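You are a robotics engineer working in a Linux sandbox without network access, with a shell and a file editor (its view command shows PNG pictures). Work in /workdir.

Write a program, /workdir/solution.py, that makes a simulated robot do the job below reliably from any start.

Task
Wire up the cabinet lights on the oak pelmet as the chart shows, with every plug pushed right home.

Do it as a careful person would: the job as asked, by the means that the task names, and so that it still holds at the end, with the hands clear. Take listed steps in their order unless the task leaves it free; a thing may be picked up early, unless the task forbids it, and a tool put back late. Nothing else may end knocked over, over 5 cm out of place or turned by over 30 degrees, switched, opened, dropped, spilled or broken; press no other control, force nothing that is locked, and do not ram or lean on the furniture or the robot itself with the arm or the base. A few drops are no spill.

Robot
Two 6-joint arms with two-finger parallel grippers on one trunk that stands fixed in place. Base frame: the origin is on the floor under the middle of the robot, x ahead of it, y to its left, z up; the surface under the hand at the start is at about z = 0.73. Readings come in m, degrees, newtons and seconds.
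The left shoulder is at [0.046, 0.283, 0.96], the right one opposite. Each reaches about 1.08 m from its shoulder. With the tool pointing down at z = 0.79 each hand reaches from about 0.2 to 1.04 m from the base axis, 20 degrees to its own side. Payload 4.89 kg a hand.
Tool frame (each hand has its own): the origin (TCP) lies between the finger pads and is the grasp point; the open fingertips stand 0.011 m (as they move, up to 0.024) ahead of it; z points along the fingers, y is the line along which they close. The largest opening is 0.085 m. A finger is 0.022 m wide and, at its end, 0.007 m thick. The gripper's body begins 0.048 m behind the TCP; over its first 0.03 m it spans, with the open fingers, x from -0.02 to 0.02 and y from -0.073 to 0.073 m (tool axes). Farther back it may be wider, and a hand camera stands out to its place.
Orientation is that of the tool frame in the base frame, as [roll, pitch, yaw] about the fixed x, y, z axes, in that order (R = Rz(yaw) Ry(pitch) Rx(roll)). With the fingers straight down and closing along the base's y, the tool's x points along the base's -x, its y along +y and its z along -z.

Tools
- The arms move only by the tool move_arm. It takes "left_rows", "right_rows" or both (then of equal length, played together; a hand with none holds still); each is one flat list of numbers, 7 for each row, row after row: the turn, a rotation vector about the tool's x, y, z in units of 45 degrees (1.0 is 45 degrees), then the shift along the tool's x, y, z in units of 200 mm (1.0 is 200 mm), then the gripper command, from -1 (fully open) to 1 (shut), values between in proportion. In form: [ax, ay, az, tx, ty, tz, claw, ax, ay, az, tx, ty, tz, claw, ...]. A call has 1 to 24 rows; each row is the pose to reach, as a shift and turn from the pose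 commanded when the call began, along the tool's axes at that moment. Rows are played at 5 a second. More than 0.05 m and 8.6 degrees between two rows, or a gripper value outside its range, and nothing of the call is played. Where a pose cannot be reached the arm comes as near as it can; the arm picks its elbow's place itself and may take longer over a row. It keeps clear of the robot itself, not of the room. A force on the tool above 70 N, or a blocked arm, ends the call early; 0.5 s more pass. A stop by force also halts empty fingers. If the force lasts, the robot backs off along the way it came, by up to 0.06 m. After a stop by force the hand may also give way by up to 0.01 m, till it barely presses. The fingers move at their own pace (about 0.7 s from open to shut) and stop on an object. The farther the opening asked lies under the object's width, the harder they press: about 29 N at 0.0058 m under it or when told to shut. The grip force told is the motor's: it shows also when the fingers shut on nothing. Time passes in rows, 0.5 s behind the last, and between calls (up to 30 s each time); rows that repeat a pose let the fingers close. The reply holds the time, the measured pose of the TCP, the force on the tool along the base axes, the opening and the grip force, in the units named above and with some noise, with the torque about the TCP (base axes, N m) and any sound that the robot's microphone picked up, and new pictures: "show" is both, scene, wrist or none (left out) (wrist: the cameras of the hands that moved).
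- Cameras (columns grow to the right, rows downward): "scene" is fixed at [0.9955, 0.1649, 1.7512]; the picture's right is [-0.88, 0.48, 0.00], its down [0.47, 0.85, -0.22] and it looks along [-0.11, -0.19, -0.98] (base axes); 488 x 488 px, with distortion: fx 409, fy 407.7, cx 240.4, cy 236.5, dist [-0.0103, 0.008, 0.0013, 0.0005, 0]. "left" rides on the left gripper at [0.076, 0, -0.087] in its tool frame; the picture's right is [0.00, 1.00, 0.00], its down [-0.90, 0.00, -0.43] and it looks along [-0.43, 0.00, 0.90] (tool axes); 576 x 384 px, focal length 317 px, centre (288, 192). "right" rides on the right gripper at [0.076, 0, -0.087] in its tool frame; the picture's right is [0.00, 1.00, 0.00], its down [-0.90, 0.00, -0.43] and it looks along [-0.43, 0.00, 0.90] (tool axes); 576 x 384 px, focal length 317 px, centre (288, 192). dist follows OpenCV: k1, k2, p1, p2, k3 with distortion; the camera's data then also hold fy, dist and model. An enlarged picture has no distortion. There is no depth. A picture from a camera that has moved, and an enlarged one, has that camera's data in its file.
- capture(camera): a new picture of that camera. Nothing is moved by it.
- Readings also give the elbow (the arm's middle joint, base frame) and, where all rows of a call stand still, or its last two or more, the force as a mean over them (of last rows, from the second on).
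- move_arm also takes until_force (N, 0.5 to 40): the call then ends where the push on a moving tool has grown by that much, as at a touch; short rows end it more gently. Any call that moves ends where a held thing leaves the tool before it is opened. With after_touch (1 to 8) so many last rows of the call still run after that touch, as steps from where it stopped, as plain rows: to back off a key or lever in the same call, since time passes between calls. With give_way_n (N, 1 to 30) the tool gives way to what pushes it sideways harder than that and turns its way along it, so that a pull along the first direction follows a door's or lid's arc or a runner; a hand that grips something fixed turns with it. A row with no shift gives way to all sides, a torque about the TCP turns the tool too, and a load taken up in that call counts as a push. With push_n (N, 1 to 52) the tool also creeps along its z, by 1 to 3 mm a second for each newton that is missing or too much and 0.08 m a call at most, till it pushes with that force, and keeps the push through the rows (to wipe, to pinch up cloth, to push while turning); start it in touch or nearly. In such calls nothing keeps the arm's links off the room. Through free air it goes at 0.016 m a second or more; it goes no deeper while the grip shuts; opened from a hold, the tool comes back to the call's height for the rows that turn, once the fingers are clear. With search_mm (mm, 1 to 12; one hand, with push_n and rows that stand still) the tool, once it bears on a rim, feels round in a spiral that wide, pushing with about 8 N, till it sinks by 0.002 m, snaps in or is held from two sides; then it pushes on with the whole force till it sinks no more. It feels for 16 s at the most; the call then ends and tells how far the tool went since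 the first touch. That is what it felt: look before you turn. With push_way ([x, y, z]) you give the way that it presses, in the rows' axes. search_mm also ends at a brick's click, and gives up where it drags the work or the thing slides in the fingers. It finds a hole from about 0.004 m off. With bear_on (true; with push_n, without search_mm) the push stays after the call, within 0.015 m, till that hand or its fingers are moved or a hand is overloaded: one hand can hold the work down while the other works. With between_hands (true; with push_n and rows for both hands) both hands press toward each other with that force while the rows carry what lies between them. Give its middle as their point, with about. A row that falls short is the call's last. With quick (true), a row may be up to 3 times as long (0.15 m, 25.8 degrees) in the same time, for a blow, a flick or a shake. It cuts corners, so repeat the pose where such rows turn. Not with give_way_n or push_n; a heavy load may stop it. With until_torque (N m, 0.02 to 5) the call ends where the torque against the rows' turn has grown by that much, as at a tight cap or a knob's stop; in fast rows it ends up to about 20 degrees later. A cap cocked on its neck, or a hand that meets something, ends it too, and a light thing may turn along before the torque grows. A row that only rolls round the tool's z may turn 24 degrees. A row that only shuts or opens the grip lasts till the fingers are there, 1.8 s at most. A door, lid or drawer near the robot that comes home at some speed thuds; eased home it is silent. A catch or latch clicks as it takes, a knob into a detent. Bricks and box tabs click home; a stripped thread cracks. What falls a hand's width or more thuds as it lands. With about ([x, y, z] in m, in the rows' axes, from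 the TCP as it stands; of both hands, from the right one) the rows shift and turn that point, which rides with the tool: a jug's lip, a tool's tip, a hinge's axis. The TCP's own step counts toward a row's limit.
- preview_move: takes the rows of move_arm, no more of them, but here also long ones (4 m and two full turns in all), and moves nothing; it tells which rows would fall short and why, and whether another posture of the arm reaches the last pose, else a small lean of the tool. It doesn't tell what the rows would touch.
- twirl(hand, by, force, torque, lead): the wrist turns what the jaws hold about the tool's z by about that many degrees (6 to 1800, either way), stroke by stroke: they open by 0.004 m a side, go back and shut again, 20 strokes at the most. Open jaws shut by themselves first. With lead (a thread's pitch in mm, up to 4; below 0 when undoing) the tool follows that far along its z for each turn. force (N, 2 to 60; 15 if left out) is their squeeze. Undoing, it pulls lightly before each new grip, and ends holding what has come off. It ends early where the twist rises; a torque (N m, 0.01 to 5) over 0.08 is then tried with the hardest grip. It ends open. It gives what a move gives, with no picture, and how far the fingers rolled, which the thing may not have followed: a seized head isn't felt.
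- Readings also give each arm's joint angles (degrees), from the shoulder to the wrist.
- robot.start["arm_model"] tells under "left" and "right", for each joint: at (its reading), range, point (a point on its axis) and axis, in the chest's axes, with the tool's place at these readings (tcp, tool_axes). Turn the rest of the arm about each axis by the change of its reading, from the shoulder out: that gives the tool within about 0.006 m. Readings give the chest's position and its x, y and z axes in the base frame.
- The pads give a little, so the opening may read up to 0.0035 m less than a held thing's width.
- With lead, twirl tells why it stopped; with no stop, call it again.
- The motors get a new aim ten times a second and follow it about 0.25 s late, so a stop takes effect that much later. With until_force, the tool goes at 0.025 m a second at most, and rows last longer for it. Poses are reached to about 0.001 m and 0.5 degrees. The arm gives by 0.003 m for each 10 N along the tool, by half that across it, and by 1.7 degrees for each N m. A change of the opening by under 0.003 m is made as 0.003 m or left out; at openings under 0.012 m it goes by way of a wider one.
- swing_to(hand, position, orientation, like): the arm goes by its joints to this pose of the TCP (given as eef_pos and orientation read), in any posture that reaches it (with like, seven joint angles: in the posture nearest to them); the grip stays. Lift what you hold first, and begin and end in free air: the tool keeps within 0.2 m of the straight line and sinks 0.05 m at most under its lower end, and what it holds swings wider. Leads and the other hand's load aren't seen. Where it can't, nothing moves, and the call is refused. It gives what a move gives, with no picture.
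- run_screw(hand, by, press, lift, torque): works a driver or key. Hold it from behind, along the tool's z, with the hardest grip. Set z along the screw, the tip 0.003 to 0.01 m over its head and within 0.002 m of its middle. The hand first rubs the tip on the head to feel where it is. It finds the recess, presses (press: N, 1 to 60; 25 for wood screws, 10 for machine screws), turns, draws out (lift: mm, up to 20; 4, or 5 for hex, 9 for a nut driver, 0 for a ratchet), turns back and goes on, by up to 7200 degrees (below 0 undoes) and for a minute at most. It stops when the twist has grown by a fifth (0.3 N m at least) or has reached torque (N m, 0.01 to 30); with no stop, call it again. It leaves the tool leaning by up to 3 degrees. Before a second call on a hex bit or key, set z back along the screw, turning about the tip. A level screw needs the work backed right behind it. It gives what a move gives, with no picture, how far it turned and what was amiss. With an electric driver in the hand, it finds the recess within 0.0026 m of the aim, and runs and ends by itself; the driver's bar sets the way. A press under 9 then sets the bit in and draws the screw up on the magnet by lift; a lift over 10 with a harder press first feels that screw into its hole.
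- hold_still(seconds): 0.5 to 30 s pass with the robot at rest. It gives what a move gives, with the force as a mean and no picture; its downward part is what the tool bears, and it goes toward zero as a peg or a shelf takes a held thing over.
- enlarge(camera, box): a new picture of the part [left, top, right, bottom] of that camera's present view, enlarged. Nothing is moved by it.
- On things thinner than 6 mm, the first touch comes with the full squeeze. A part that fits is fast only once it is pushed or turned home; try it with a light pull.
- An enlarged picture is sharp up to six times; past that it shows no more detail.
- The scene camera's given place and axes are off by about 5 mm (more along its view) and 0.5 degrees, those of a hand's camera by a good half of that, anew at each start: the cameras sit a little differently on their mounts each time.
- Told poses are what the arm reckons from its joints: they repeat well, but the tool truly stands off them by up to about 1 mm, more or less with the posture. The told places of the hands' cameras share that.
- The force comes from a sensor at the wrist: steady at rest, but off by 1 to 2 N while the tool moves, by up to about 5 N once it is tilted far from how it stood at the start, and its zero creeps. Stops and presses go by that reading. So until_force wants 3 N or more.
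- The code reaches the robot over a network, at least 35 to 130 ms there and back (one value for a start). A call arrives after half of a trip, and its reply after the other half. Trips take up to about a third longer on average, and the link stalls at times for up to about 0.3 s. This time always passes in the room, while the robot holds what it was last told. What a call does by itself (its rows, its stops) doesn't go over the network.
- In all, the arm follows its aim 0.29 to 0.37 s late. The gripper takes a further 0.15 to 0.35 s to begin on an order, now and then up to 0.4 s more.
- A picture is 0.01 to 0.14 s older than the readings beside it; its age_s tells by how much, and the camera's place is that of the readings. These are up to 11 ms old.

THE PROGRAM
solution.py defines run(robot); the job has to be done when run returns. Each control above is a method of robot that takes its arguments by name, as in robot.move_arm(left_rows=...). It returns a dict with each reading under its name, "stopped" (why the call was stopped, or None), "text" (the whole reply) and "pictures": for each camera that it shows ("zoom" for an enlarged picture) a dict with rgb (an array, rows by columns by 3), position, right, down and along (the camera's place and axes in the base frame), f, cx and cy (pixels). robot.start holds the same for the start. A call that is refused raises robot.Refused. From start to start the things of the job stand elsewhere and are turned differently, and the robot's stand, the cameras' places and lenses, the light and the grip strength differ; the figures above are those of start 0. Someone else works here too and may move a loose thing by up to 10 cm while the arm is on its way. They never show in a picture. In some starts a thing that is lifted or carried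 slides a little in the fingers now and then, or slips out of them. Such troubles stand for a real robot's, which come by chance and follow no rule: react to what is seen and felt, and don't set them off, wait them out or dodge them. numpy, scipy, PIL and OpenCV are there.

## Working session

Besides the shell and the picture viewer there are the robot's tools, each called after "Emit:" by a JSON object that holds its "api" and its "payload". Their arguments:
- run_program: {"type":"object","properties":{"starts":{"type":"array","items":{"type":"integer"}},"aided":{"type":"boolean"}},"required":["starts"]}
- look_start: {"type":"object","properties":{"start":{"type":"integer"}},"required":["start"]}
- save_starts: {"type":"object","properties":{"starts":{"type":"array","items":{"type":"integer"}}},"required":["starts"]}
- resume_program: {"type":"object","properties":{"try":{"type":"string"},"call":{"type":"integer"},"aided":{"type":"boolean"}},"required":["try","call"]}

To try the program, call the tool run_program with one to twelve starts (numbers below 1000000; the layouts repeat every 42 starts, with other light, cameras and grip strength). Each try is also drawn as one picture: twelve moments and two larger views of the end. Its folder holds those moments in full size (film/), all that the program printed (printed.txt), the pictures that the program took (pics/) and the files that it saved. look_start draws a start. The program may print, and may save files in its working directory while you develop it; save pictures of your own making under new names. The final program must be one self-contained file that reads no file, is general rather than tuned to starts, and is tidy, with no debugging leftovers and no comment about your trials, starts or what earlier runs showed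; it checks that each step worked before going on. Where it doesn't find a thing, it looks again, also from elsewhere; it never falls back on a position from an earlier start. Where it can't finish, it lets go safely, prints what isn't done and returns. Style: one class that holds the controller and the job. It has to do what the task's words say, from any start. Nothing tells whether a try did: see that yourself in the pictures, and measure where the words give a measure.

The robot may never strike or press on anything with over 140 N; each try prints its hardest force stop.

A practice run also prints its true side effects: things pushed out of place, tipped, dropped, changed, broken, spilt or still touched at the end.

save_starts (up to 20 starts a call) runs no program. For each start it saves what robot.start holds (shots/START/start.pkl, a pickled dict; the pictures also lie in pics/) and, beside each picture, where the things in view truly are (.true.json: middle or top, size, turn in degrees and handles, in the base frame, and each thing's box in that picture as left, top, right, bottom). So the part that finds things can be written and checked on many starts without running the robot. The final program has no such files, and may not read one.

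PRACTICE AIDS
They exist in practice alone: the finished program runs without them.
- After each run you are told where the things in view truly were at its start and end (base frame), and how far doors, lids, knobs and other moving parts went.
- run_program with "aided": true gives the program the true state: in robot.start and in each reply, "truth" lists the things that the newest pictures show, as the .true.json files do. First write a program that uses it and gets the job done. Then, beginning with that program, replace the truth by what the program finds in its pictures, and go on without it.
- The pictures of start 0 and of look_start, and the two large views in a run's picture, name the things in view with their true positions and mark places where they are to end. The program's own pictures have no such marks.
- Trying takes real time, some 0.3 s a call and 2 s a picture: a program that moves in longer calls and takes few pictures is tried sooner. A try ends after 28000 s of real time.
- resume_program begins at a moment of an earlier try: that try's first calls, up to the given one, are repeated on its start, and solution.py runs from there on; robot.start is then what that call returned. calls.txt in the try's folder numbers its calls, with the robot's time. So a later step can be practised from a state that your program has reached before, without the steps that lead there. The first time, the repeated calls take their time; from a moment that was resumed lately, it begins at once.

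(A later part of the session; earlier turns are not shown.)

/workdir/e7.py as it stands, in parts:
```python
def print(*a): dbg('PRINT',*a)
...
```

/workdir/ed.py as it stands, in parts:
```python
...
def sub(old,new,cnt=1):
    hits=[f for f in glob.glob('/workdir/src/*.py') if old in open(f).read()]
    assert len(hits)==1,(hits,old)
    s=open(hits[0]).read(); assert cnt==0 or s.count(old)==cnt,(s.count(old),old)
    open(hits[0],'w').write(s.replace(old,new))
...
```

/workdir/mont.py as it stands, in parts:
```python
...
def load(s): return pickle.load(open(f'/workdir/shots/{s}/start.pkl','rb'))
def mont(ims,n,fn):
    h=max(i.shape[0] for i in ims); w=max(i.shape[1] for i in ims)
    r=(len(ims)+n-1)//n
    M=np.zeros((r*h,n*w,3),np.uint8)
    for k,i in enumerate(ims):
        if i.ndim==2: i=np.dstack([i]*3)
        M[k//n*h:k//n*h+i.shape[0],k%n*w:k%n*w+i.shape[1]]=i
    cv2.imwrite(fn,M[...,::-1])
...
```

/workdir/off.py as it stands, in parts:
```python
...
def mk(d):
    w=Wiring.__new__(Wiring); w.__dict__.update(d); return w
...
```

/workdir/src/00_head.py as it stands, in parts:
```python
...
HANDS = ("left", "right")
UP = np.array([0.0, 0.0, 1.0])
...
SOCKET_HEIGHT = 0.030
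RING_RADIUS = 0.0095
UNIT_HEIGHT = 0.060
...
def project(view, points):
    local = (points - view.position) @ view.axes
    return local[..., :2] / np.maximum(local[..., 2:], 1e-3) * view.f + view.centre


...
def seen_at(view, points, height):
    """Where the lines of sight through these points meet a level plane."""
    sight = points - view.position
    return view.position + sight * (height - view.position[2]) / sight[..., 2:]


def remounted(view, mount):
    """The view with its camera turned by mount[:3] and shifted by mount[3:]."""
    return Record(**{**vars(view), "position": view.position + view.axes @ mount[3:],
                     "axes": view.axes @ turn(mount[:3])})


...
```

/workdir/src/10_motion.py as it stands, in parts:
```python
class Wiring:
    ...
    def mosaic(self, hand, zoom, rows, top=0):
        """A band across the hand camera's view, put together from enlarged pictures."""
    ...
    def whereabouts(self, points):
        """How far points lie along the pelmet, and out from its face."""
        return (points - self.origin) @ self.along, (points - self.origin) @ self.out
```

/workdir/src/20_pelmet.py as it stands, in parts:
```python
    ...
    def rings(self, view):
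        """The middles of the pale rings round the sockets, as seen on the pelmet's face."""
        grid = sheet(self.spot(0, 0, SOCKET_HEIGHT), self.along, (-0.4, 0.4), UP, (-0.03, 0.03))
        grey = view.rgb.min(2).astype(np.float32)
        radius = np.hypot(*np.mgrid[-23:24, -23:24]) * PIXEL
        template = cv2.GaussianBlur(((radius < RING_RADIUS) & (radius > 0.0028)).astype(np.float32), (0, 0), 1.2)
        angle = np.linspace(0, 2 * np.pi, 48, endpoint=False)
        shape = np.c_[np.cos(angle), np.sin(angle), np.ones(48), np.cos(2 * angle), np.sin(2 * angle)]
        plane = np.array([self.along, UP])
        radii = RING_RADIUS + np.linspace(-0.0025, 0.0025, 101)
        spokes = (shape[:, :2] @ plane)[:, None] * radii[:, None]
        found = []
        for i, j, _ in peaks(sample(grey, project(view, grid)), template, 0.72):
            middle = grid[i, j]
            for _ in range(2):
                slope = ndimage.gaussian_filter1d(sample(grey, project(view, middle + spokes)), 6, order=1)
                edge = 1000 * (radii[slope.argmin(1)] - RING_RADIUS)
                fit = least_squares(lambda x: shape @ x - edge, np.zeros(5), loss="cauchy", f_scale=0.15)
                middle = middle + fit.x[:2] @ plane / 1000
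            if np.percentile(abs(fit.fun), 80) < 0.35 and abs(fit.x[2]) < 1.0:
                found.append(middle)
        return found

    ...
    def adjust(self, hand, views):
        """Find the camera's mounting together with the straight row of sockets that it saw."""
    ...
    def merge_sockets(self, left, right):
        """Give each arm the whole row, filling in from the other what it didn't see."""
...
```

```bash
cd /workdir && cat src/40_handling.py; cat ed.py off.py s.sh b.sh
```

```text
    # ---------------------------------------------------------------- planning a grip

    def fixtures(self, hand, point):
        """Points on the pelmet and on the seated plugs, near this point."""
        row, _ = self.whereabouts(self.sockets[hand])
        profile = [(0.004, 0.004), (0.004, 0.014), *((0, up) for up in np.linspace(0.02, UNIT_HEIGHT, 6)), (-0.025, 0.068)]
        clouds = [self.spot(np.arange(row[0] - 0.1, row[-1] + 0.07, 0.005)[:, None], out, up) for out, up in profile]
        shell = box_corners(np.linspace(-BODY[0], BODY[0], 7), *np.outer(BODY[1:], [-1, 1]))
        stub = box_corners(-BODY[0] - np.linspace(0, 0.02, 6), *np.outer([0.003, 0.003], [-1, 1]))
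        clouds += [placed(np.vstack([shell, stub]), self.home(hand, socket)) for socket in self.seated]
        points = np.vstack(clouds)
        return points[np.linalg.norm(points - point, axis=1) < 0.14]

    def clutter(self, scene, plug):
        """Points on top of the other cords, and of the other plugs, that lie round this plug."""
        mask = (scene.masks["red"] | scene.masks["white"]) & ~self.cover(scene, plug.colour, plug.pose, 3)
        stout = morph(mask, cv2.MORPH_OPEN, 19)
        near = np.linalg.norm(scene.grid[::3, ::3] - plug.pose[0], axis=2) < 0.06
        cords, plugs = (scene.grid[::3, ::3][near & part[::3, ::3]] for part in (mask & ~stout, stout))
        cords = cords[abs((cords - plug.pose[0]) @ plug.pose[1][:, 1]) > BODY[1]]
        return cords, seen_at(scene.view, plugs, self.table + 2 * BODY[2])

    def grips(self, scene, plug, hand):
        """The ways in which this hand can take the plug, each with a cost."""
        fixtures = self.fixtures(hand, plug.pose[0])
        cords, plugs = self.clutter(scene, plug)
        pin = plug.pose[1][:, 0]
        frame = turn(heading(pin) * UP) @ turn([0, -np.arcsin(pin[2]), 0])
        ahead, aside, _ = placed(cords, inverse((plug.pose[0], frame))).T
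        snagged = np.sum((abs(ahead - 0.015) < 0.017) & (abs(aside) < 0.014)) > 5
        retreat = snagged * (0.004 * UP - 0.045 * pin * [1, 1, 0])  # draws the pin out from under a cord
        grips = []
        for yaw, lean, roll in itertools.product((0, np.pi), (0, -10, 10, 20), (0, -6, 6, -12, 12)):
            axes = frame @ turn(np.radians([roll, 0, 0])) @ turn(np.radians([0, -lean, 0])) @ downward(yaw)
            if not all(self.reachable(hand, plug.pose[0] - FINGERTIP * axes[:, 2] + by + up * UP, axes)
                       for by in (0, retreat) for up in (-0.005, 0.07)):
                continue
            for opening, back, floor in itertools.product((0.026, 0.019), (0.006, 0.002, 0.011), (0.0014, 0.0042)):
                position = plug.pose[0] - back * pin - 0.005 * UP - FINGERTIP * axes[:, 2]
                tips = box_corners((-PAD, PAD), np.array([-1, 1]) * (opening / 2 + 0.006), [FINGERTIP])
                raised = max(self.table + floor - placed(tips, (position, axes))[:, 2].min(), 0)
                tool = position + raised * UP, axes
                room = gripper_clearance(np.vstack([fixtures, fixtures - retreat]), tool, opening)
                if raised > 0.0055 or room < 0.002:
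                    continue
                x, y, z = placed(cords, inverse(tool)).T
                under = (abs(x) < PAD + 0.001) & (abs(y) < opening / 2 + 0.009)
                cost = (abs(lean) / 10 + (roll / 6) ** 2 + 700 * raised + 250 * abs(back - 0.006) + (opening < 0.02)
                        + 1000 * max(0.006 - room, 0) + 0.05 * under.sum() + 0.2 * (z[under] < FINGERTIP).sum()
                        + 3000 * max(0.002 - gripper_clearance(plugs, tool, opening), 0) + 2 * snagged)
                grips.append(Record(cost=cost, hand=hand, tool=tool, opening=opening, firm=raised < 0.0035, retreat=retreat,
                                    hold=squared(compose(inverse(tool), (plug.pose[0], frame)))))
        return grips

    def shyness(self, point):
        """The cost of gripping where that has been tried before."""
        return 12 * sum(np.linalg.norm((place - point)[:2]) < 0.015 for place in self.handled)

    def errand(self, grip, socket):
        """What it costs to bring a plug that is taken like this to the socket; None if it can't get there."""
        hand = grip.hand
        position, axes = compose(self.home(hand, socket), inverse(grip.hold))
        if not grip.firm or not all(self.reachable(hand, position + out * self.out, axes) for out in (0, 0.05)):
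            return None
        swung = abs(self.yaw(hand, position, axes) - self.yaw(hand, *grip.tool))
        if swung > np.radians(190) or gripper_clearance(self.fixtures(hand, position), (position, axes), 0.02) < 0.0015:
            return None
        return 0.4 * swung ** 2

    def best_grip(self, grips, socket):
        """The cheapest of these grips. One that isn't direct only serves to lay the plug somewhere better."""
        best = Record(total=np.inf)
        for grip in sorted(grips, key=lambda grip: grip.cost):
            if grip.cost < best.total:
                errand = self.errand(grip, socket)
                total = grip.cost + (15 if errand is None else errand)
                best = min(best, Record(**vars(grip), total=total, direct=errand is not None), key=lambda g: g.total)
        return best

    # ---------------------------------------------------------------- taking and laying down

    def triangulate(self, views, colour, flat):
        """The pose of a plug that may rest on a cord or hang, given how it would lie if it were flat."""
        guesses = [(seen_at(views[0], flat[0], flat[0][2] + up), flat[1]) for up in (0, 0.007, 0.015)]
        pose, share = max((fit_plug(views, colour, guess, [4, 4, 6, 8, 15, 8], 0.003) for guess in guesses),
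                          key=lambda fit: fit[1])
        if share < 0.4:
            raise RuntimeError("the plug is not where it was seen")
        if pose[0][2] - flat[0][2] < 0.0016 and abs(pose[1][2, 0]) < 0.07:
            pose, _ = fit_plug(views, colour, flat, [3, 3, 0.2, 1, 0.1, 8])
        return pose

    def take(self, plug, grip, socket):
        """Look closely at the plug from two places, and grip it. Returns the grip that was used."""
        def plan():
            chosen = self.best_grip(self.grips(scene, plug, hand), socket)
            if chosen.total == np.inf:
                raise RuntimeError("there is no room to take the plug")
            self.opening[hand] = chosen.opening
            return chosen

        hand, colour, (position, axes) = grip.hand, plug.colour, plug.pose
        attitude = grip.tool[1]
        hovers = [(position + attitude @ ([ahead, 0, -0.2] - CAMERA_PLACE), attitude) for ahead in (0.035, 0.05, 0.075)]
        inward = unit((self.arms[hand].base - position) * [1, 1, 0])
        hovers = [(place + back * inward, attitude) for back in (0, 0.02, 0.05) for place, _ in hovers]
        if not self.look_from(hand, hovers):
            raise RuntimeError("the plug is out of reach")
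        along, out = self.whereabouts(position)
        views = [self.close_up(hand, position, 2)]
        scene = self.top_view(views[0], hand, (along - 0.09, along + 0.09), (out - 0.09, out + 0.09))
        same = [other for other in self.free_plugs(scene, colour)
                if np.linalg.norm(other.pose[0] - position) < 0.012 and other.pose[1][:, 0] @ axes[:, 0] > 0.8]
        if not same:
            raise RuntimeError("the plug is not where it was seen")
        plug = same[0]
        plug.pose, _ = fit_plug(views, colour, plug.pose, [3, 3, 0.1, 1, 0.1, 8])
        position, axes = plan().tool
        self.travel(hand, position + 0.07 * UP, axes, step=0.025)
        self.shift(hand, -0.045 * UP, step=0.025, rest=2)
        views.append(self.close_up(hand, plug.pose[0], 3))
        plug.pose = self.triangulate(views, colour, plug.pose)
        grip = plan()
        grip.hold = self.grasp(hand, grip.tool, plug.pose)
        if grip.retreat.any():
            position, axes = self.pose(hand)
            self.move(hand, (position + grip.retreat * UP, axes), (position + grip.retreat, axes), step=0.005, until_force=6)
        return grip

    def lower(self, hand, position, axes):
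        """Come down gently on a pose, and stop at a touch."""
        self.move(hand, (position + 0.018 * UP, axes), (position, axes), step=0.003, until_force=4)
        return np.linalg.norm(self.pose(hand)[0] - position) < 0.004

    def grasp(self, hand, tool, pose):
        """Come down and shut on the plug at this pose. Returns its pose in the hand."""
        if not self.lower(hand, *tool):
            raise RuntimeError("something is in the fingers' way")
        self.set_fingers(hand, 0.0)
        if not self.holds_plug(hand):
            raise RuntimeError("the fingers did not shut on the plug alone")
        return squared(compose(inverse(self.pose(hand)), pose))

    def holds_plug(self, hand):
        return abs(self.state[hand + "_opening"] - 2 * BODY[1]) < 0.002

    def let_go(self, hand, opening=0.021):
        """Open a little, and draw the hand up clear of the work."""
        if self.opening[hand] == 0:
            self.set_fingers(hand, max(opening, self.state[hand + "_opening"] + 0.006))
        position, axes = self.pose(hand)
        if (rise := self.table + 0.115 - position[2]) > 0.002:
            self.travel(hand, position + rise * UP, axes, step=0.02, rest=0)

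    def put_down(self, hand):
        """Lower whatever the hand holds to the table, and let go."""
        if self.opening[hand] == 0 and self.state[hand + "_opening"] > 0.001:
            self.shift(hand, (self.table + FINGERTIP + 0.005 - self.pose(hand)[0][2]) * UP, step=0.004, until_force=4)
        self.let_go(hand)

    def lift(self, hand):
        """Raise a plug over the seated ones, and far enough from the face to be turned."""
        position, axes = self.pose(hand)
        position = np.r_[position[:2], self.table + SOCKET_HEIGHT + 0.045]
        away = max(0.055 - self.whereabouts(position)[1], 0) * self.out
        self.move(hand, (position, axes), (position + away, axes), step=0.012, rest=0)

    def open_ground(self, points):
        """How far these points are from anything that lies on the table."""
        return ndimage.map_coordinates(self.scene.room, np.moveaxis(self.on_map(self.scene, points), -1, 0)[::-1], order=1)

    def lay_down(self, hand, hold, socket):
        """Lay the held plug on open ground before its socket. Returns where."""
        self.lift(hand)
        station, _ = self.whereabouts((2 * self.sockets[hand][socket] + self.sockets[hand][self.far_end[socket]]) / 3)
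        choices = np.array(list(itertools.product(np.linspace(-0.1, 0.1, 11), np.linspace(0.075, 0.165, 7),
                                                  np.radians([0, -35, 35, -70, 70, -110, 110]))))
        poses = [(self.spot(station + aside, out, BODY[2] + 0.001), turn((heading(-self.out) + skew) * UP))
                 for aside, out, skew in choices]
        room = self.open_ground(np.array([placed(np.outer([-0.015, 0, 0.012], [1, 0, 0]), pose) for pose in poses]))
        costs = 400 * np.maximum(0.025 - room.min(1), 0) + abs(choices - [0, 0.1, 0]) @ [20, 20, 2]
        for k in np.argsort(costs):
            position, axes = compose(poses[k], inverse(hold))
            if (all(self.reachable(hand, position + up * UP, axes) for up in (0, 0.05))
                    and abs(self.yaw(hand, position, axes) - self.yaw(hand, *self.pose(hand))) < np.radians(150)):
                self.travel(hand, position + 0.048 * UP, axes, step=0.015, rest=0)
                self.lower(hand, position, axes)
                self.let_go(hand)
                return poses[k][0]
        raise RuntimeError("there is no place to lay the plug")

    def best_tow(self, hand, cord, anchor, socket):
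        """Where to take a cord and where to drag it, so that the plug at its start comes into the open.
        anchor is the plug that holds the cord's far end, if any."""
        options = []
        for k in range(6, len(cord) - 30, 2):
            yaw = heading(cord[k + 2] - cord[k - 2])
            room = self.open_ground(placed(box_corners((-0.008, 0, 0.008), (-0.012, 0.012), [0]), (cord[k], turn(yaw * UP))))
            if room.min() < 0.005 or self.open_ground(cord[k - 3:k + 4]).max() > 0.001:
                continue
            for veer, distance in itertools.product(np.radians(np.arange(-100, 101, 20)), (0.05, 0.08, 0.12)):
                way = turn(veer * UP) @ unit(cord[3] - cord[0])
                plug = cord[0] + np.outer(distance - np.array([0.01, 0.025, 0.045]), way)
                end = cord[0] + (distance + k * STRIDE) * way
                along, out = self.whereabouts(np.vstack([plug, end]))
                slack = (len(cord) - k) * STRIDE - np.linalg.norm(end - anchor.pose[0]) if anchor else 1
                if slack > 0.01 and abs(along).max() < 0.42 and 0.06 < out.min() and out.max() < 0.36:
                    twist = wrap(heading(way) - yaw)
                    cost = (0.06 * k + 400 * max(0.009 - room.min(), 0) + veer ** 2 + abs(twist) + self.shyness(cord[k])
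                            + 400 * max(0.02 - self.open_ground(plug).min(), 0)
                            + 40 * max(np.linalg.norm(plug[1] - self.sockets[hand][socket]) - 0.2, 0))
                    options.append((cost, cord[k], yaw, end, np.clip(twist, -1.2, 1.2)))
        for cost, start, yaw, end, twist in sorted(options, key=lambda option: option[0])[:400]:
            for facing in sorted((yaw, yaw + np.pi), key=np.cos):
                tool, goal = ((np.r_[place[:2], self.table + FINGERTIP + 0.001], downward(facing + by))
                              for place, by in ((start, 0), (end, twist)))
                if (all(self.reachable(hand, place + up * UP, axes) for place, axes in (tool, goal) for up in (0, 0.09))
                        and all(gripper_clearance(self.fixtures(hand, pose[0]), pose, 0.02) > 0.003 for pose in (tool, goal))):
                    return Record(cost=cost, hand=hand, tool=tool, goal=goal)
        return None

    def tow(self, plan):
        """Drag a plug into the open by its cord."""
        hand, (position, axes) = plan.hand, plan.tool
        self.use(hand)
        self.opening[hand] = 0.017
        self.travel(hand, position + 0.09 * UP, axes)
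        self.shift(hand, -0.06 * UP, step=0.025)
        if not self.lower(hand, position, axes) or not 0.001 < self.set_fingers(hand, 0.0) < 3 * CORD_RADIUS:
            raise RuntimeError("the fingers did not shut on the cord alone")
        self.lift(hand)
        position, axes = plan.goal
        if self.travel(hand, position + 0.045 * UP, axes, step=0.005, until_force=5):
            raise RuntimeError("the cord is caught")
        self.put_down(hand)

    # ---------------------------------------------------------------- plugging in

    def held(self, hand, colour, hold):
        """Where the plug now lies in the hand; None if it has slid too far to be pushed in."""
        if not self.holds_plug(hand):
            return None
        guess = compose(self.pose(hand), hold)
        pose, share = fit_plug([self.close_up(hand, guess[0], 3)], colour, guess, [1, 0.5, 1, 1, 1, 1], 0.003)
        now = squared(compose(inverse(self.pose(hand)), pose))
        return now if share > 0.4 and np.linalg.norm(now[0] - hold[0]) < 0.003 else None

    def enter(self, hand, hold, socket):
        """Carry the plug to the socket and feel its pin into the hole. Returns its pose in the hand, or None."""
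        colour = self.colour[socket]
        position, axes = compose(self.home(hand, socket), inverse(hold))
        waiting = position + 0.045 * self.out + 0.025 * UP, axes
        self.lift(hand)
        self.travel(hand, *waiting, step=0.015, rest=2)
        for width in (4, 8):
            if (hold := self.held(hand, colour, hold)) is None:
                break
            position, axes = compose(self.home(hand, socket), inverse(hold))
            before = position + (PIN_LENGTH[colour] + 0.003) * self.out
            self.move(hand, (before + 0.004 * self.out + 0.022 * UP, axes), (before, axes), step=0.01)
            self.snapped = False
            tip = placed(np.array([BODY[0] + PIN_LENGTH[colour], 0, 0]), hold)
            self.play(hand, [self.pose(hand)] * 3, push_n=16, search_mm=width, push_way=hold[1][:, 0].tolist(),
                      about=tip.tolist())
            short, aside, above = compose(inverse(self.home(hand, socket)), compose(self.pose(hand), hold))[0]
            if self.snapped or -short < PIN_LENGTH[colour] - 0.003 and np.hypot(aside, above) < 0.006:
                return hold
            self.move(hand, (self.pose(hand)[0] + 0.015 * self.out, axes), waiting, step=0.006, rest=2)
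        return None

    def push_home(self, hand, hold, socket):
        """Push straight in, allowing for the arm's give; harder if the plug hasn't snapped. Returns whether it has."""
        home = self.home(hand, socket)
        offset = np.clip(compose(inverse(home), compose(self.pose(hand), hold))[0][1:], -0.0003, 0.0003)
        for force in (26, 38):
            aim = np.r_[ARM_GIVE * force, offset], turn([0, -WRIST_GIVE * force * hold[0][2], 0])
            self.move(hand, compose(compose(home, aim), inverse(hold)), step=0.001, until_force=force)
            self.shift(hand, ARM_GIVE * (self.force(hand) @ self.out) * 0.8 * self.out)
            if self.snapped:
                break
        return self.snapped

    def inspect(self, hand, socket):
        """Look down on a socket, and from aside too unless its plug is home. Returns the plug's pose, if any."""
        position, axes = self.home(hand, socket)
        toward = np.sign((self.arms[hand].base - position) @ self.along) * self.along
        views = []
        for aside in (0, 0.06):
            shifts = np.outer(aside + np.array([0, 0.02, 0.04]), toward)
            if not self.look_from(hand, [self.vantage(position + 0.19 * UP + by, position + by / 2) for by in shifts]):
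                raise RuntimeError("the socket is out of reach")
            views.append(self.close_up(hand, position, 3))
            pose, share = max((fit_plug(views, self.colour[socket], (position + out * self.out, axes), [3, 2, 2, 5, 8, 5])
                               for out in (0, 0.004, 0.008)), key=lambda fit: fit[1])
            if share > 0.4 and self.is_home(hand, pose, socket):
                break
        return pose if share > 0.3 else None

    def is_home(self, hand, pose, socket):
        return (pose[0] - self.home(hand, socket)[0]) @ self.out < 0.0017

    def regrip(self, hand, pose, socket):
        """Take a fresh grip on a plug that is in its socket, and set it straight. Returns its pose in the hand."""
        pin = pose[1][:, 0]
        axes = turn(swing(-self.out, pin)) @ downward(heading(self.out if self.out[0] < 0 else -self.out))
        position = pose[0] - 0.008 * pin - (FINGERTIP - 0.008) * axes[:, 2]
        self.opening[hand] = 0.024
        self.move(hand, (position + 0.06 * UP, axes))
        hold = self.grasp(hand, (position, axes), pose)
        position, axes = compose(self.home(hand, socket), inverse(hold))
        gap = (pose[0] - self.home(hand, socket)[0]) @ self.out
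        self.snapped = False
        self.move(hand, (position + gap * self.out, axes), step=0.001, until_force=10)
        return hold

    def verify(self, socket, snapped=True):
        """See whether a socket's plug is right home. One that isn't is pushed again, and at last taken out."""
        hand = min(HANDS, key=lambda h: np.linalg.norm(self.arms[h].base - self.sockets[h][socket]) + 0.03 * (h in self.parked))
        for pushes in range(3):
            pose = self.inspect(hand, socket)
            self.seated.discard(socket)
            if pose is None:
                return
            if (snapped or pushes) and self.is_home(hand, pose, socket):
                self.seated.add(socket)
                return
            hold = self.regrip(hand, pose, socket)
            if pushes < 2:
                self.push_home(hand, hold, socket)
                self.let_go(hand)
        self.shift(hand, 0.06 * self.out, step=0.004)
        self.note_move(self.colour[socket], pose[0], self.lay_down(hand, hold, socket))

import re,glob
def sub(old,new,cnt=1):
    hits=[f for f in glob.glob('/workdir/src/*.py') if old in open(f).read()]
    assert len(hits)==1,(hits,old)
    s=open(hits[0]).read(); assert cnt==0 or s.count(old)==cnt,(s.count(old),old)
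    open(hits[0],'w').write(s.replace(old,new))
def func(new,name=None):
    name=name or re.search(r'def (\w+)\(',new).group(1)
    for f in glob.glob('/workdir/src/*.py'):
        s=open(f).read(); m=re.search(r'^( *)def %s\(.*\n(?:\1 +.*\n|\n(?=\n*\1 ))*'%name,s,re.M)
        if m:
            new=new.strip('\n')
            open(f,'w').write(s[:m.start()]+(new+'\n' if new else '')+s[m.end()+(0 if new else 1):]); return
    raise KeyError(name)
import glob,pickle,time,sys
exec(''.join(open(f).read() for f in sorted(glob.glob('/workdir/src/*.py'))))
from mont import mont
np.set_printoptions(suppress=True, linewidth=200, precision=4, legacy='1.25')
def mk(d):
    w=Wiring.__new__(Wiring); w.__dict__.update(d); return w
def draw_fit(v,c,pose):
    im=v.rgb.copy()
    f=plug_edges(v,c,pose,.0007)
    if f:
      for q,e,w in zip(project(v,placed(f[0],pose)),f[2],f[3]):
        cv2.circle(im,tuple(np.round(q).astype(int)),1,(0,255,0),-1)
        if w>.4: cv2.circle(im,tuple(np.round(e).astype(int)),0,(0,0,255),-1)
    return im
def pstr(p): return f"{(p[0]*1e3).round(1)} {Rotation.from_matrix(p[1]).as_euler('xyz',degrees=True).round(1)}"
def draw_scene(w,scene,plugs,f=.5):
    im=sample(scene.view.rgb,project(scene.view,scene.grid))
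    m=im//2; m[scene.masks['white']]=255; m[scene.masks['red']]=(255,0,0); m[~scene.seen]=(0,0,60)
    cols=[(0,255,0),(0,160,255),(255,255,0),(255,0,255),(0,255,255),(255,128,0)]
    for k,p in enumerate(plugs):
        a,b=w.on_map(scene,placed(np.array([[-.013,0,0],[.03,0,0]]),p.pose)).astype(int)
        cv2.arrowedLine(m,tuple(a),tuple(b),cols[k%6],3)
        if getattr(p,'cord',None) is not None:
            for q in w.on_map(scene,p.cord)[k%3::3]: cv2.circle(m,tuple(q.astype(int)),3,cols[k%6],-1)
    return [cv2.resize(x,None,fx=f,fy=f,interpolation=cv2.INTER_AREA) for x in (im,m)]
#!/bin/bash
# brief summary of a batch
for d in runs/$1_*; do echo "== $d takes $(grep -c ^TAKE $d/out.txt) snaps $(grep -c '^ push' $d/out.txt)"; grep -E "^(PRINT|CRASH|SLID|NOSNAP|LAID|TOW|DOUBT|NOTHOME|END|[A-Za-z]*Error)" $d/out.txt | cut -c1-150 | uniq -c; grep -o "'heard': '[^']*'" $d/out.txt | sort | uniq -c | tr '\n' ' '; echo; done
#!/bin/bash
grep -vE "^  fit|^   #|^ held" runs/$1/out.txt | cut -c1-${2:-200}
```

```bash
cd /workdir && cat runs/014_start136/out.txt | head -20; ls runs/014_start136 runs/014_start136/pics | head -40; ls runs/014_start136/pics | wc -l; cat mont.py sv.py fv.py; head -30 runs/014_start136/calls.txt | cut -c1-150
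```

```text
PRINT Not done, as the sockets were not found: sockets [1, 2, 3, 4, 5, 6, 7, 8, 9, 10], counted from the driver, have no plug home.
END 216.1 [ 0.5572 -0.021   0.73  ] [0.0062 1.     0.    ]
runs/014_start136:
calls.txt
film
film.png
log.pkl
out.txt
pics
printed.txt
solution.py

runs/014_start136/pics:
000_left.json
000_left.png
000_right.json
000_right.png
000_scene.json
000_scene.png
003_left.json
003_left.png
007_right.json
007_right.png
011_left.json
011_left.png
014_left.json
014_left.png
015_zoom.json
015_zoom.png
016_zoom.json
016_zoom.png
017_zoom.json
017_zoom.png
018_zoom.json
018_zoom.png
020_left.json
020_left.png
021_zoom.json
021_zoom.png
022_zoom.json
022_zoom.png
023_zoom.json
392
import pickle,numpy as np,cv2,sys
def load(s): return pickle.load(open(f'/workdir/shots/{s}/start.pkl','rb'))
def mont(ims,n,fn):
    h=max(i.shape[0] for i in ims); w=max(i.shape[1] for i in ims)
    r=(len(ims)+n-1)//n
    M=np.zeros((r*h,n*w,3),np.uint8)
    for k,i in enumerate(ims):
        if i.ndim==2: i=np.dstack([i]*3)
        M[k//n*h:k//n*h+i.shape[0],k%n*w:k%n*w+i.shape[1]]=i
    cv2.imwrite(fn,M[...,::-1])
if __name__=='__main__':
    s=load(0)
    for k,v in s.items():
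        if k!='pictures': print(k,v)
    print({k:(v if k!='rgb' else v.shape) for k,v in s['pictures']['scene'].items()})
    mont([load(i)['pictures']['scene']['rgb'] for i in range(12)],4,'v/a.png')
    mont([load(i)['pictures'][c]['rgb'] for i in range(6) for c in ('right','left')][:12],4,'v/b.png')
from off import *
K,d=pickle.load(open(f'runs/{sys.argv[1]}/log.pkl','rb')); w=mk(d)
S=[k for k in K if k[0]=='survey']; ims=[]
both='m' in sys.argv
for i in [a for a in sys.argv[2:] if a!='m']:
    _,v,h,pairs,seated=S[int(i)]; w.seated=seated; w.pairs=pairs
    sc=w.top_view(v,h,(-.4,.44),(0,.40)); P=[]
    if both:
      for c in CORD_LENGTH:
        try: P+=w.trace_leads(sc,c)
        except Exception as e: print(e)
    a=draw_scene(w,sc,P,.44 if both else .3)
    cv2.putText(a[0],i,(5,20),0,.7,(255,255,0),2)
    ims+=a if both else a[:1]
mont(ims,2 if both else 3,'v/a.png')
from off import *
ims=[]; C={}
for a in sys.argv[1:]:
    if '_' in a: K,d=pickle.load(open(f'runs/{a}/log.pkl','rb')); continue
    _,views,c,g,aa,k,r=K[int(a.rstrip('*'))]
    for v in (views if a.endswith('*') else views[-1:]):
        im=cv2.resize(draw_fit(v,c,r[0]),(480,320),interpolation=cv2.INTER_AREA); cv2.putText(im,a+' %.2f'%r[1],(5,20),0,.6,(255,255,0),2); ims.append(im)
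mont(ims,3,'v/a.png')
1 2.0 s move_arm
2 4.5 s move_arm
3 4.6 s capture
4 7.3 s move_arm
5 10.0 s move_arm
6 10.1 s capture
7 12.6 s move_arm
8 15.1 s move_arm
9 15.2 s capture
10 17.9 s move_arm
11 17.9 s capture
12 18.0 s enlarge
13 18.1 s enlarge
14 18.1 s enlarge
15 18.2 s enlarge
16 20.0 s move_arm
17 20.0 s capture
18 20.1 s enlarge
19 20.1 s enlarge
20 20.2 s enlarge
21 20.3 s enlarge
22 27.0 s move_arm
23 27.0 s capture
24 27.1 s enlarge
25 27.1 s enlarge
26 27.2 s enlarge
27 27.3 s enlarge
28 29.2 s move_arm
29 29.3 s capture
30 29.3 s enlarge
```

```bash
cd /workdir && cat runs/014_start136/pics/015_zoom.json; cat > rs.py <<'E'
from off import *
import json,os
def shots(run):
    out=[]
    for f in sorted(glob.glob(f'runs/{run}/pics/*.json'),key=lambda f:int(os.path.basename(f).split('_')[0])):
        j=json.load(open(f)); j['file']=f[:-5]+'.png'; j['cam']=f.split('_')[-1][:-5]; out.append(j)
    return out
if __name__=='__main__':
    S=shots(sys.argv[1]); print(S[8])
E
python3 rs.py 014_start136
```

```text
{"position": [0.5883, 0.1089, 1.2032], "right": [-0.061, 0.9566, -0.2848], "down": [0.9016, -0.0696, -0.4269], "along": [-0.4283, -0.2829, -0.8582], "f": 633.3, "cx": 576.0, "cy": 384.0, "age_s": 0.023}{'position': [0.5883, 0.1089, 1.2032], 'right': [-0.0611, 0.9566, -0.2849], 'down': [0.9016, -0.0696, -0.427], 'along': [-0.4283, -0.2829, -0.8582], 'f': 633.3, 'cx': 0.0, 'cy': 384.0, 'age_s': 0.039, 'file': 'runs/014_start136/pics/016_zoom.png', 'cam': 'zoom'}
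```

```bash
cd /workdir && cat >> rs.py <<'E'
def mosaics(run):
    S=shots(run); out=[]
    for i,s in enumerate(S):
        if s['cam'] in HANDS and all(t['cam']=='zoom' and abs(t['f']/s['f']-2)<.01 for t in S[i+1:i+5]) and len(S[i+1:i+5])==4:
            it=iter(S[i:i+5])
            w=mk({})
            def pic(hand,box=None):
                t=next(it)
                axes = Rotation.from_matrix(np.transpose([t["right"], t["down"], t["along"]])).as_matrix()
                return Record(rgb=cv2.imread(t['file'])[...,::-1].copy(),position=np.array(t['position']),axes=axes,f=t['f'],centre=np.array([t['cx'],t['cy']])-.5)
            w.picture=pic
            out.append((s['cam'],w.mosaic(s['cam'],2,2)))
    return out
E
cat > t.py <<'E'
from rs import *
M=mosaics('014_start136'); print(len(M),[h[0] for h,_ in M])
K,d=pickle.load(open('runs/014_start136/log.pkl','rb')); w=mk(d); print(w.mount)
ims=[]
for h,v in M[2:]:
    R=w.rings(v); print(h,[(round(w.whereabouts(p)[0]*1e3),round((p[2]-.76)*1e3)) for p in sorted(R,key=lambda p:p@w.along)])
    im=v.rgb.copy()
    for p in R: cv2.circle(im,tuple(project(v,p).astype(int)),6,(0,255,0),-1)
    ims.append(cv2.resize(im,None,fx=.42,fy=.42,interpolation=cv2.INTER_AREA))
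mont(ims[:12],3,'v/a.png')
E
python3 t.py
```

```text
38 ['l', 'l', 'l', 'l', 'l', 'l', 'l', 'l', 'r', 'r', 'r', 'r', 'r', 'r', 'r', 'r', 'r', 'r', 'r', 'r', 'l', 'l', 'l', 'l', 'l', 'l', 'l', 'l', 'l', 'l', 'l', 'l', 'r', 'r', 'r', 'r', 'r', 'r']
{'left': array([0., 0., 0., 0., 0., 0.]), 'right': array([-0.0023, -0.0078,  0.0026, -0.0003,  0.004 , -0.0007])}
left []
left []
left []
left [(52, -5)]
left []
left []
right [(5, -14), (52, -14), (125, -13)]
right [(-246, -17), (-130, -15), (-73, -14)]
right [(-37, -14)]
right [(-132, -8), (-77, -7), (-32, -6), (13, -6), (57, -5), (126, -4), (203, -3)]
right [(-81, -12), (-34, -12), (12, -11), (57, -11), (128, -10), (208, -9), (286, -8)]
right [(-245, -14), (-180, -13), (-131, -12), (-75, -11), (-30, -11), (15, -10), (60, -10), (129, -9)]
right [(50, -16), (124, -15)]
right [(-245, -16), (-179, -16), (-130, -15), (-74, -14), (-28, -14)]
right [(8, -16)]
right [(-132, -8), (-77, -7), (-32, -6), (12, -5), (56, -5), (125, -4), (202, -2)]
right [(-81, -12), (-34, -11), (11, -11), (56, -10), (127, -9), (206, -8), (285, -7)]
right [(-245, -13), (-180, -13), (-132, -12), (-76, -11), (-30, -11), (15, -10), (59, -10), (129, -9)]
left []
left []
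left []
left [(54, -6)]
left []
left []
left []
left []
left []
left [(51, -3)]
left []
left []
right [(5, -14), (53, -13)]
right [(-246, -16), (-130, -15), (-72, -14)]
right [(-82, -12), (-35, -11)]
right [(-77, -7), (-32, -6), (13, -5), (57, -5), (126, -4), (203, -2)]
right [(-35, -12), (12, -11), (57, -11), (128, -10), (208, -9), (287, -8)]
right [(-246, -13), (-179, -13), (-131, -12), (-74, -11), (-29, -11), (17, -10), (61, -10)]
```

View /workdir/v/a.png

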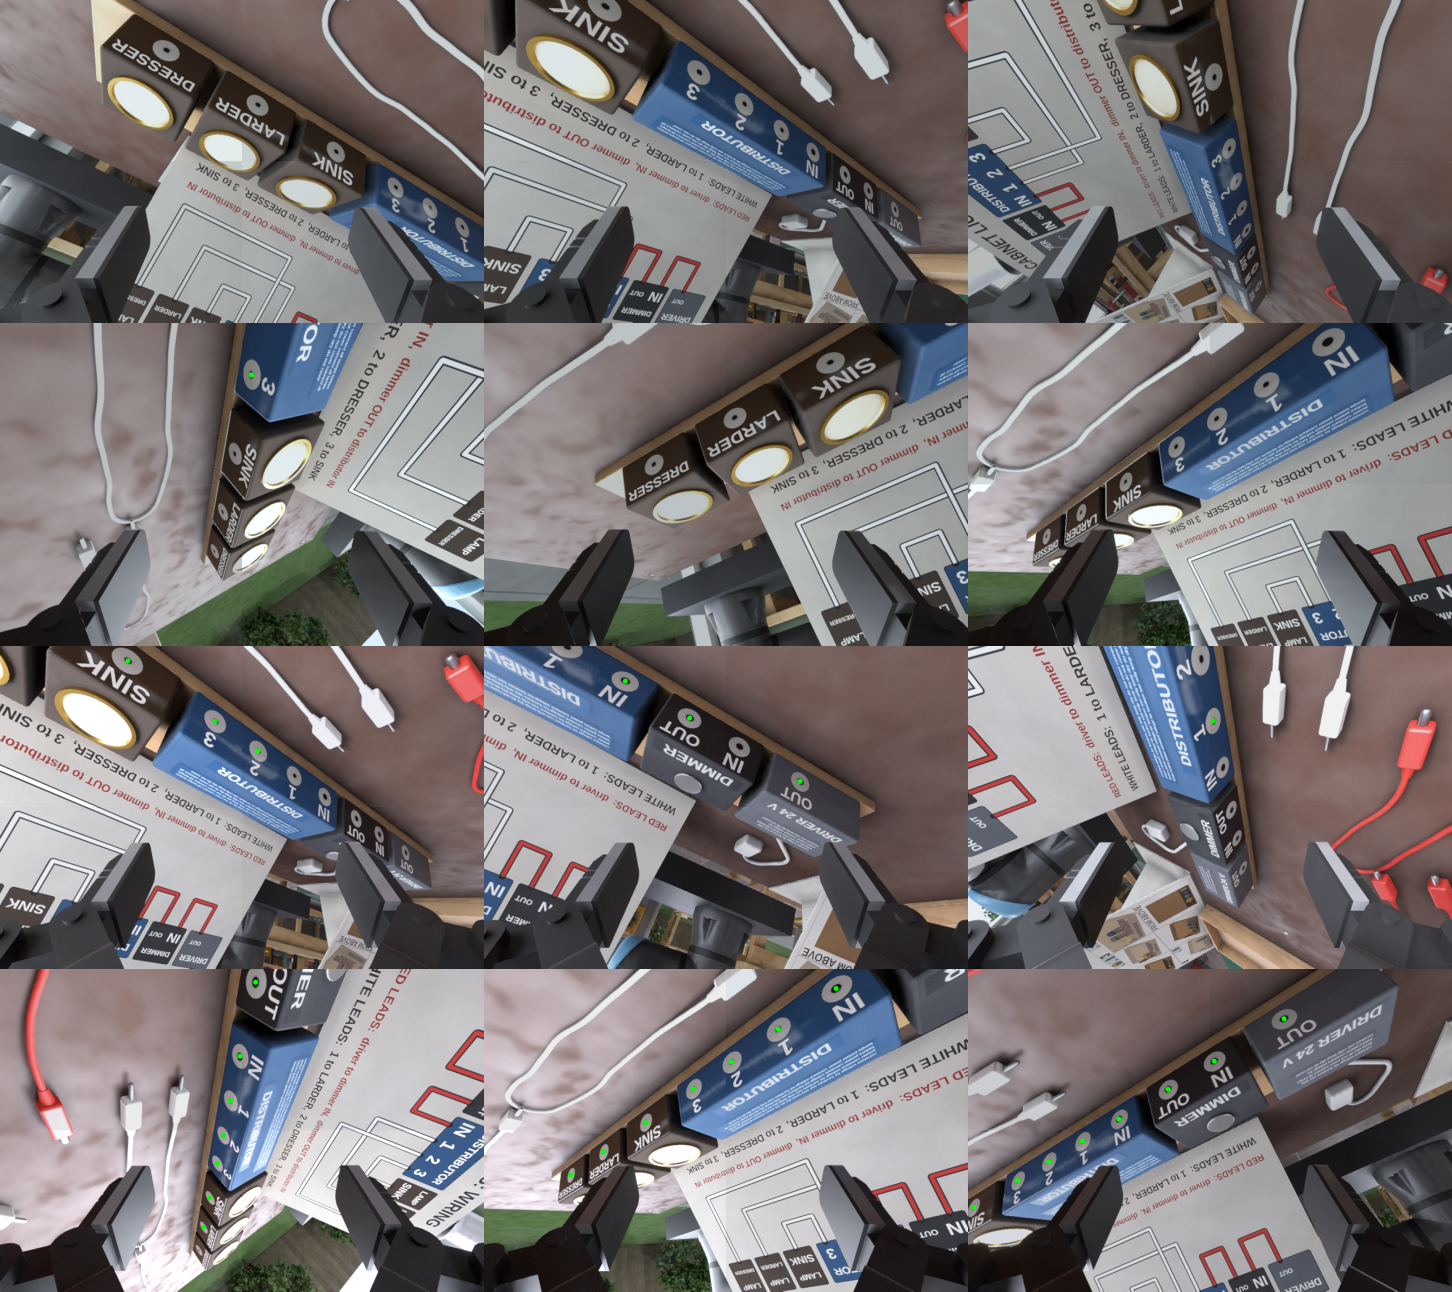

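```bash
cd /workdir && python3 - <<'E'
from ed import *
sub("self.along, (-0.4, 0.4), UP, (-0.03, 0.03))","self.along, (-0.4, 0.4), UP, (-0.055, 0.055))")
E
cat > t.py <<'E'
from rs import *
from multiprocessing import Pool
def one(a):
    run,err=a
    M=mosaics(run)
    K,d=pickle.load(open(f'runs/{run}/log.pkl','rb')); w=mk(d)
    o=w.origin.copy()
    if '136' not in run: w.origin=w.origin+err*w.out
    w.mount={h:np.zeros(6) for h in HANDS}
    V={h:[v for g,v in M[2:] if g==h][:6] for h in HANDS}
    n=[sum(len(w.rings(v)) for v in V[h]) for h in HANDS]
    for _ in range(2):
        R=[w.adjust(h,V[h]) for h in HANDS]; ok=w.merge_sockets(*R)
    return run,err,n,[len(r) for r in R],ok,((w.origin-o)*1e3).round(1)
runs=[r.split('/')[-1] for r in sorted(glob.glob('runs/014_*'))]
with Pool(4) as p:
    for r in p.imap(one,[(r,e) for r in runs for e in (-.012,0,.012)]): print(*r)
E
nproc; time python3 t.py
```

```text
2
014_start131 -0.012 [0, 41] [0, 8] False [-12.  -0.   0.]
014_start131 0 [36, 41] [9, 9] True [0. 0. 0.]
014_start131 0.012 [36, 41] [6, 9] True [0.1 0.1 0. ]
014_start134 -0.012 [17, 1] [7, 0] False [-12.  -0.   0.]
014_start134 0 [36, 40] [9, 9] True [0. 0. 0.]
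014_start134 0.012 [36, 42] [9, 10] True [ 0. -0.  0.]
014_start135 -0.012 [28, 0] [7, 0] False [-12.   0.   0.]
014_start135 0 [36, 39] [9, 9] True [-0. -0. -0.]
014_start135 0.012 [36, 40] [9, 10] False [12. -0.  0.]
014_start136 -0.012 [1, 29] [0, 8] False [0. 0. 0.]
014_start136 0 [1, 29] [0, 8] False [0. 0. 0.]
014_start136 0.012 [1, 29] [0, 8] False [0. 0. 0.]
014_start137 -0.012 [0, 9] [0, 0] False [-12.  -0.   0.]
014_start137 0 [35, 38] [9, 9] True [0. 0. 0.]
014_start137 0.012 [35, 38] [6, 0] False [12.  0.  0.]
014_start138 -0.012 [25, 30] [8, 10] True [-0. -0. -0.]
014_start138 0 [35, 39] [8, 10] True [-0. -0. -0.]
014_start138 0.012 [33, 40] [8, 5] False [12. -0.  0.]
014_start139 -0.012 [2, 21] [0, 4] False [-12.   0.   0.]
014_start139 0 [36, 42] [8, 10] True [-0.  0.  0.]
014_start139 0.012 [36, 42] [11, 13] False [12. -0.  0.]
014_start140 -0.012 [24, 30] [9, 9] True [-0.  0. -0.]
014_start140 0 [37, 41] [9, 9] True [-0.  0. -0.]
014_start140 0.012 [34, 39] [9, 8] False [12.  0.  0.]
014_start141 -0.012 [0, 31] [0, 4] False [-12.   0.   0.]
014_start141 0 [36, 39] [9, 8] True [ 0. -0. -0.]
014_start141 0.012 [36, 39] [8, 8] False [12. -0.  0.]
014_start142 -0.012 [5, 33] [0, 8] False [-12.  -0.   0.]
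014_start142 0 [34, 41] [8, 9] True [-0. -0. -0.]
014_start142 0.012 [35, 41] [9, 12] False [12.  0.  0.]
014_start143 -0.012 [10, 34] [0, 8] False [12.  0.  0.]
014_start143 0 [40, 36] [9, 9] True [-0. -0.  0.]
014_start143 0.012 [40, 36] [9, 10] True [ 0. -0. -0.]
014_start146 -0.012 [1, 0] [0, 0] False [-12.   0.   0.]
014_start146 0 [34, 39] [8, 9] True [ 0.  -0.   0.1]
014_start146 0.012 [36, 39] [5, 5] False [12. -0.  0.]
real	2m27.090s
user	4m32.630s
sys	0m14.653s
```

```bash
cd /workdir && cat > t.py <<'E'
from rs import *
import off
from multiprocessing import Pool
_ls=off.least_squares
L=[]
def ls(*a,**k):
    r=_ls(*a,**k)
    if len(r.x)==5 and np.percentile(abs(r.fun),80)<.35: L.append(r.x[2:])
    return r
off.least_squares=ls
def one(run):
    M=mosaics(run)
    K,d=pickle.load(open(f'runs/{run}/log.pkl','rb')); w=mk(d)
    out=[]
    for h in HANDS:
        L.clear()
        for v in [v for g,v in M[2:] if g==h][:6]: w.rings(remounted(v,w.mount[h]))
        out.append((len(L),np.percentile(np.array(L)[:,0],[0,10,50,90,100]).round(2),abs(np.array(L)[:,1:]).max().round(2)))
    return run,*out
runs=[r.split('/')[-1] for r in sorted(glob.glob('runs/014_*'))]
with Pool(2) as p:
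    for r in p.imap(one,runs): print(*r)
E
time python3 t.py
```

```text
014_start131 (73, array([0.14, 0.18, 0.21, 0.33, 0.51]), 0.17) (82, array([0.09, 0.15, 0.19, 0.25, 0.3 ]), 0.13)
014_start134 (72, array([0.14, 0.17, 0.21, 0.31, 0.52]), 0.19) (82, array([0.07, 0.13, 0.17, 0.26, 0.32]), 0.13)
014_start135 (71, array([0.13, 0.14, 0.17, 0.26, 0.37]), 0.22) (78, array([0.12, 0.17, 0.2 , 0.28, 0.37]), 0.19)
014_start136 (58, array([0.97, 1.12, 1.33, 1.55, 1.7 ]), 0.21) (79, array([0.63, 0.68, 0.75, 1.01, 1.26]), 0.23)
014_start137 (70, array([0.15, 0.17, 0.21, 0.28, 0.43]), 0.3) (74, array([0.03, 0.09, 0.12, 0.17, 0.21]), 0.2)
014_start138 (70, array([0.07, 0.11, 0.14, 0.18, 0.24]), 0.21) (80, array([-0.06,  0.11,  0.16,  0.26,  0.37]), 0.41)
014_start139 (72, array([0.15, 0.2 , 0.26, 0.38, 0.6 ]), 0.28) (83, array([0.1 , 0.17, 0.26, 0.5 , 0.89]), 0.46)
014_start140 (70, array([0.15, 0.18, 0.21, 0.34, 0.42]), 0.2) (81, array([0.04, 0.11, 0.16, 0.2 , 0.25]), 0.16)
014_start141 (72, array([0.04, 0.07, 0.09, 0.13, 0.22]), 0.12) (77, array([0.14, 0.21, 0.3 , 0.42, 0.49]), 0.2)
014_start142 (70, array([0.18, 0.21, 0.3 , 0.45, 0.58]), 0.25) (80, array([0.08, 0.16, 0.19, 0.26, 0.32]), 0.2)
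014_start143 (80, array([0.05, 0.13, 0.19, 0.26, 0.31]), 0.15) (72, array([0.01, 0.08, 0.11, 0.15, 0.27]), 0.16)
014_start146 (69, array([0.15, 0.2 , 0.25, 0.42, 0.67]), 0.35) (78, array([0.05, 0.1 , 0.14, 0.18, 0.32]), 0.2)
real	0m20.455s
user	0m35.529s
sys	0m2.223s
```

```bash
cd /workdir && python3 - <<'E'
from ed import *
sub("self.along, (-0.4, 0.4), UP, (-0.055, 0.055))","self.along, (-0.4, 0.4), UP, (-0.045, 0.045))")
sub("RING_RADIUS = 0.0095","RING_RADIUS = 0.0097")
sub('''            if np.percentile(abs(fit.fun), 80) < 0.35 and abs(fit.x[2]) < 1.0:
                found.append(middle)''','''            if np.percentile(abs(fit.fun), 80) < 0.35 and abs(fit.x[2]) < 2 and np.hypot(*fit.x[3:]) < 0.7:
                found.append(seen_at(view, middle, self.table + SOCKET_HEIGHT))''')
sub("The middles of the pale rings round the sockets, as seen on the pelmet's face.","The middles of the pale rings round the sockets.")
E
cat > t.py <<'E'
from rs import *
from multiprocessing import Pool
def one(a):
    run,err=a
    M=mosaics(run)
    K,d=pickle.load(open(f'runs/{run}/log.pkl','rb')); w=mk(d)
    o=w.origin.copy()
    if '136' not in run: w.origin=w.origin+err*w.out
    w.mount={h:np.zeros(6) for h in HANDS}; w.table=w.origin[2]=.73
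    V={h:[v for g,v in M[2:] if g==h][:6] for h in HANDS}
    n=[sum(len(w.rings(v)) for v in V[h]) for h in HANDS]
    for _ in range(2):
        R=[w.adjust(h,V[h]) for h in HANDS]; ok=w.merge_sockets(*R)
    return run,err,n,[len(r) for r in R],ok,((w.origin-o)*1e3).round(1),[(w.mount[h][3:]*1e3).round(1) for h in HANDS]
runs=[r.split('/')[-1] for r in sorted(glob.glob('runs/014_*'))]
with Pool(2) as p:
    for r in p.imap(one,[(r,e) for r in runs for e in (-.012,.012)]): print(*r)
E
time python3 t.py
```

```text
014_start131 -0.012 [36, 41] [9, 9] True [-0.  0.  0.] [array([1. , 1.6, 4.1]), array([ 1. , -0.4, -4.3])]
014_start131 0.012 [36, 41] [9, 9] True [0. 0. 0.] [array([1. , 1.6, 4.1]), array([ 1. , -0.4, -4.3])]
014_start134 -0.012 [36, 40] [9, 9] True [0. 0. 0.] [array([ 0. , -0.7,  2.4]), array([-2.3, -1.2,  4.2])]
014_start134 0.012 [37, 42] [9, 9] True [ 0.  0. -0.] [array([ 0. , -0.7,  2.4]), array([-2.3, -1.2,  4.2])]
014_start135 -0.012 [36, 39] [9, 9] True [-0.  0. -0.] [array([ 0.5,  1.1, -0.3]), array([0.9, 1.2, 3.3])]
014_start135 0.012 [36, 39] [9, 9] True [ 0. -0.  0.] [array([ 0.5,  1.1, -0.3]), array([0.9, 1.2, 3.3])]
014_start136 -0.012 [34, 39] [10, 8] True [8.1 2.  0.4] [array([-3.3,  2.4, 10.4]), array([-0.2,  4.1, -1. ])]
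014_start136 0.012 [34, 39] [10, 8] True [8.1 2.  0.4] [array([-3.3,  2.4, 10.4]), array([-0.2,  4.1, -1. ])]
014_start137 -0.012 [35, 36] [9, 9] True [-0. -0.  0.] [array([0.5, 1.1, 5.3]), array([-0.4,  1.2,  2.7])]
014_start137 0.012 [35, 39] [9, 9] True [-0. -0.  0.] [array([0.5, 1.1, 5.3]), array([-0.4,  1.2,  2.7])]
014_start138 -0.012 [35, 40] [8, 9] True [-0.  0. -0.] [array([-0.4,  1.6, -4.3]), array([ 0.1,  0.6, -0.4])]
014_start138 0.012 [37, 40] [8, 10] True [-0. -0. -0.] [array([-0.3,  1.6, -4.3]), array([ 0.2,  0.6, -0.4])]
014_start139 -0.012 [35, 42] [8, 9] True [-0.  0.  0.] [array([1.9, 2.6, 2.1]), array([-1.1,  2.8, -1.4])]
014_start139 0.012 [36, 42] [8, 10] True [-0.  0.  0.] [array([1.9, 2.6, 2.1]), array([-1.2,  2.8, -1.4])]
014_start140 -0.012 [34, 40] [9, 9] True [-0.  0. -0.] [array([-0.8,  2.6, -2.5]), array([ 0.4, -0. , -2.4])]
014_start140 0.012 [37, 41] [9, 9] True [-0.  0. -0.] [array([-0.8,  2.6, -2.5]), array([ 0.4, -0.1, -2.4])]
014_start141 -0.012 [35, 39] [9, 8] True [ 0. -0. -0.] [array([-1.2, -1.1,  7.2]), array([ 0.8, -1.3, -4.1])]
014_start141 0.012 [36, 39] [9, 8] True [ 0. -0. -0.] [array([-1.2, -1.1,  7.2]), array([ 0.8, -1.3, -4.1])]
014_start142 -0.012 [35, 40] [9, 9] True [-0.  0. -0.] [array([-1.4,  0.7,  0.9]), array([-2.4,  3. , -2. ])]
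014_start142 0.012 [35, 41] [8, 9] True [-0. -0. -0.] [array([-1.4,  0.7,  1. ]), array([-2.4,  3. , -2. ])]
014_start143 -0.012 [40, 36] [9, 9] True [-0. -0.  0.] [array([-1.6,  2.6,  2.5]), array([-0.2,  2.5, -0.7])]
014_start143 0.012 [40, 36] [9, 9] True [-0. -0.  0.] [array([-1.6,  2.6,  2.5]), array([-0.2,  2.5, -0.7])]
014_start146 -0.012 [34, 35] [8, 9] True [ 0.  -0.   0.1] [array([-0.6, -0.2,  2. ]), array([1. , 1.6, 5.2])]
014_start146 0.012 [34, 39] [7, 9] True [ 0.  0. -0.] [array([-0.7, -0.2,  2.1]), array([1. , 1.6, 5.2])]
real	1m26.570s
user	2m42.296s
sys	0m7.299s
```

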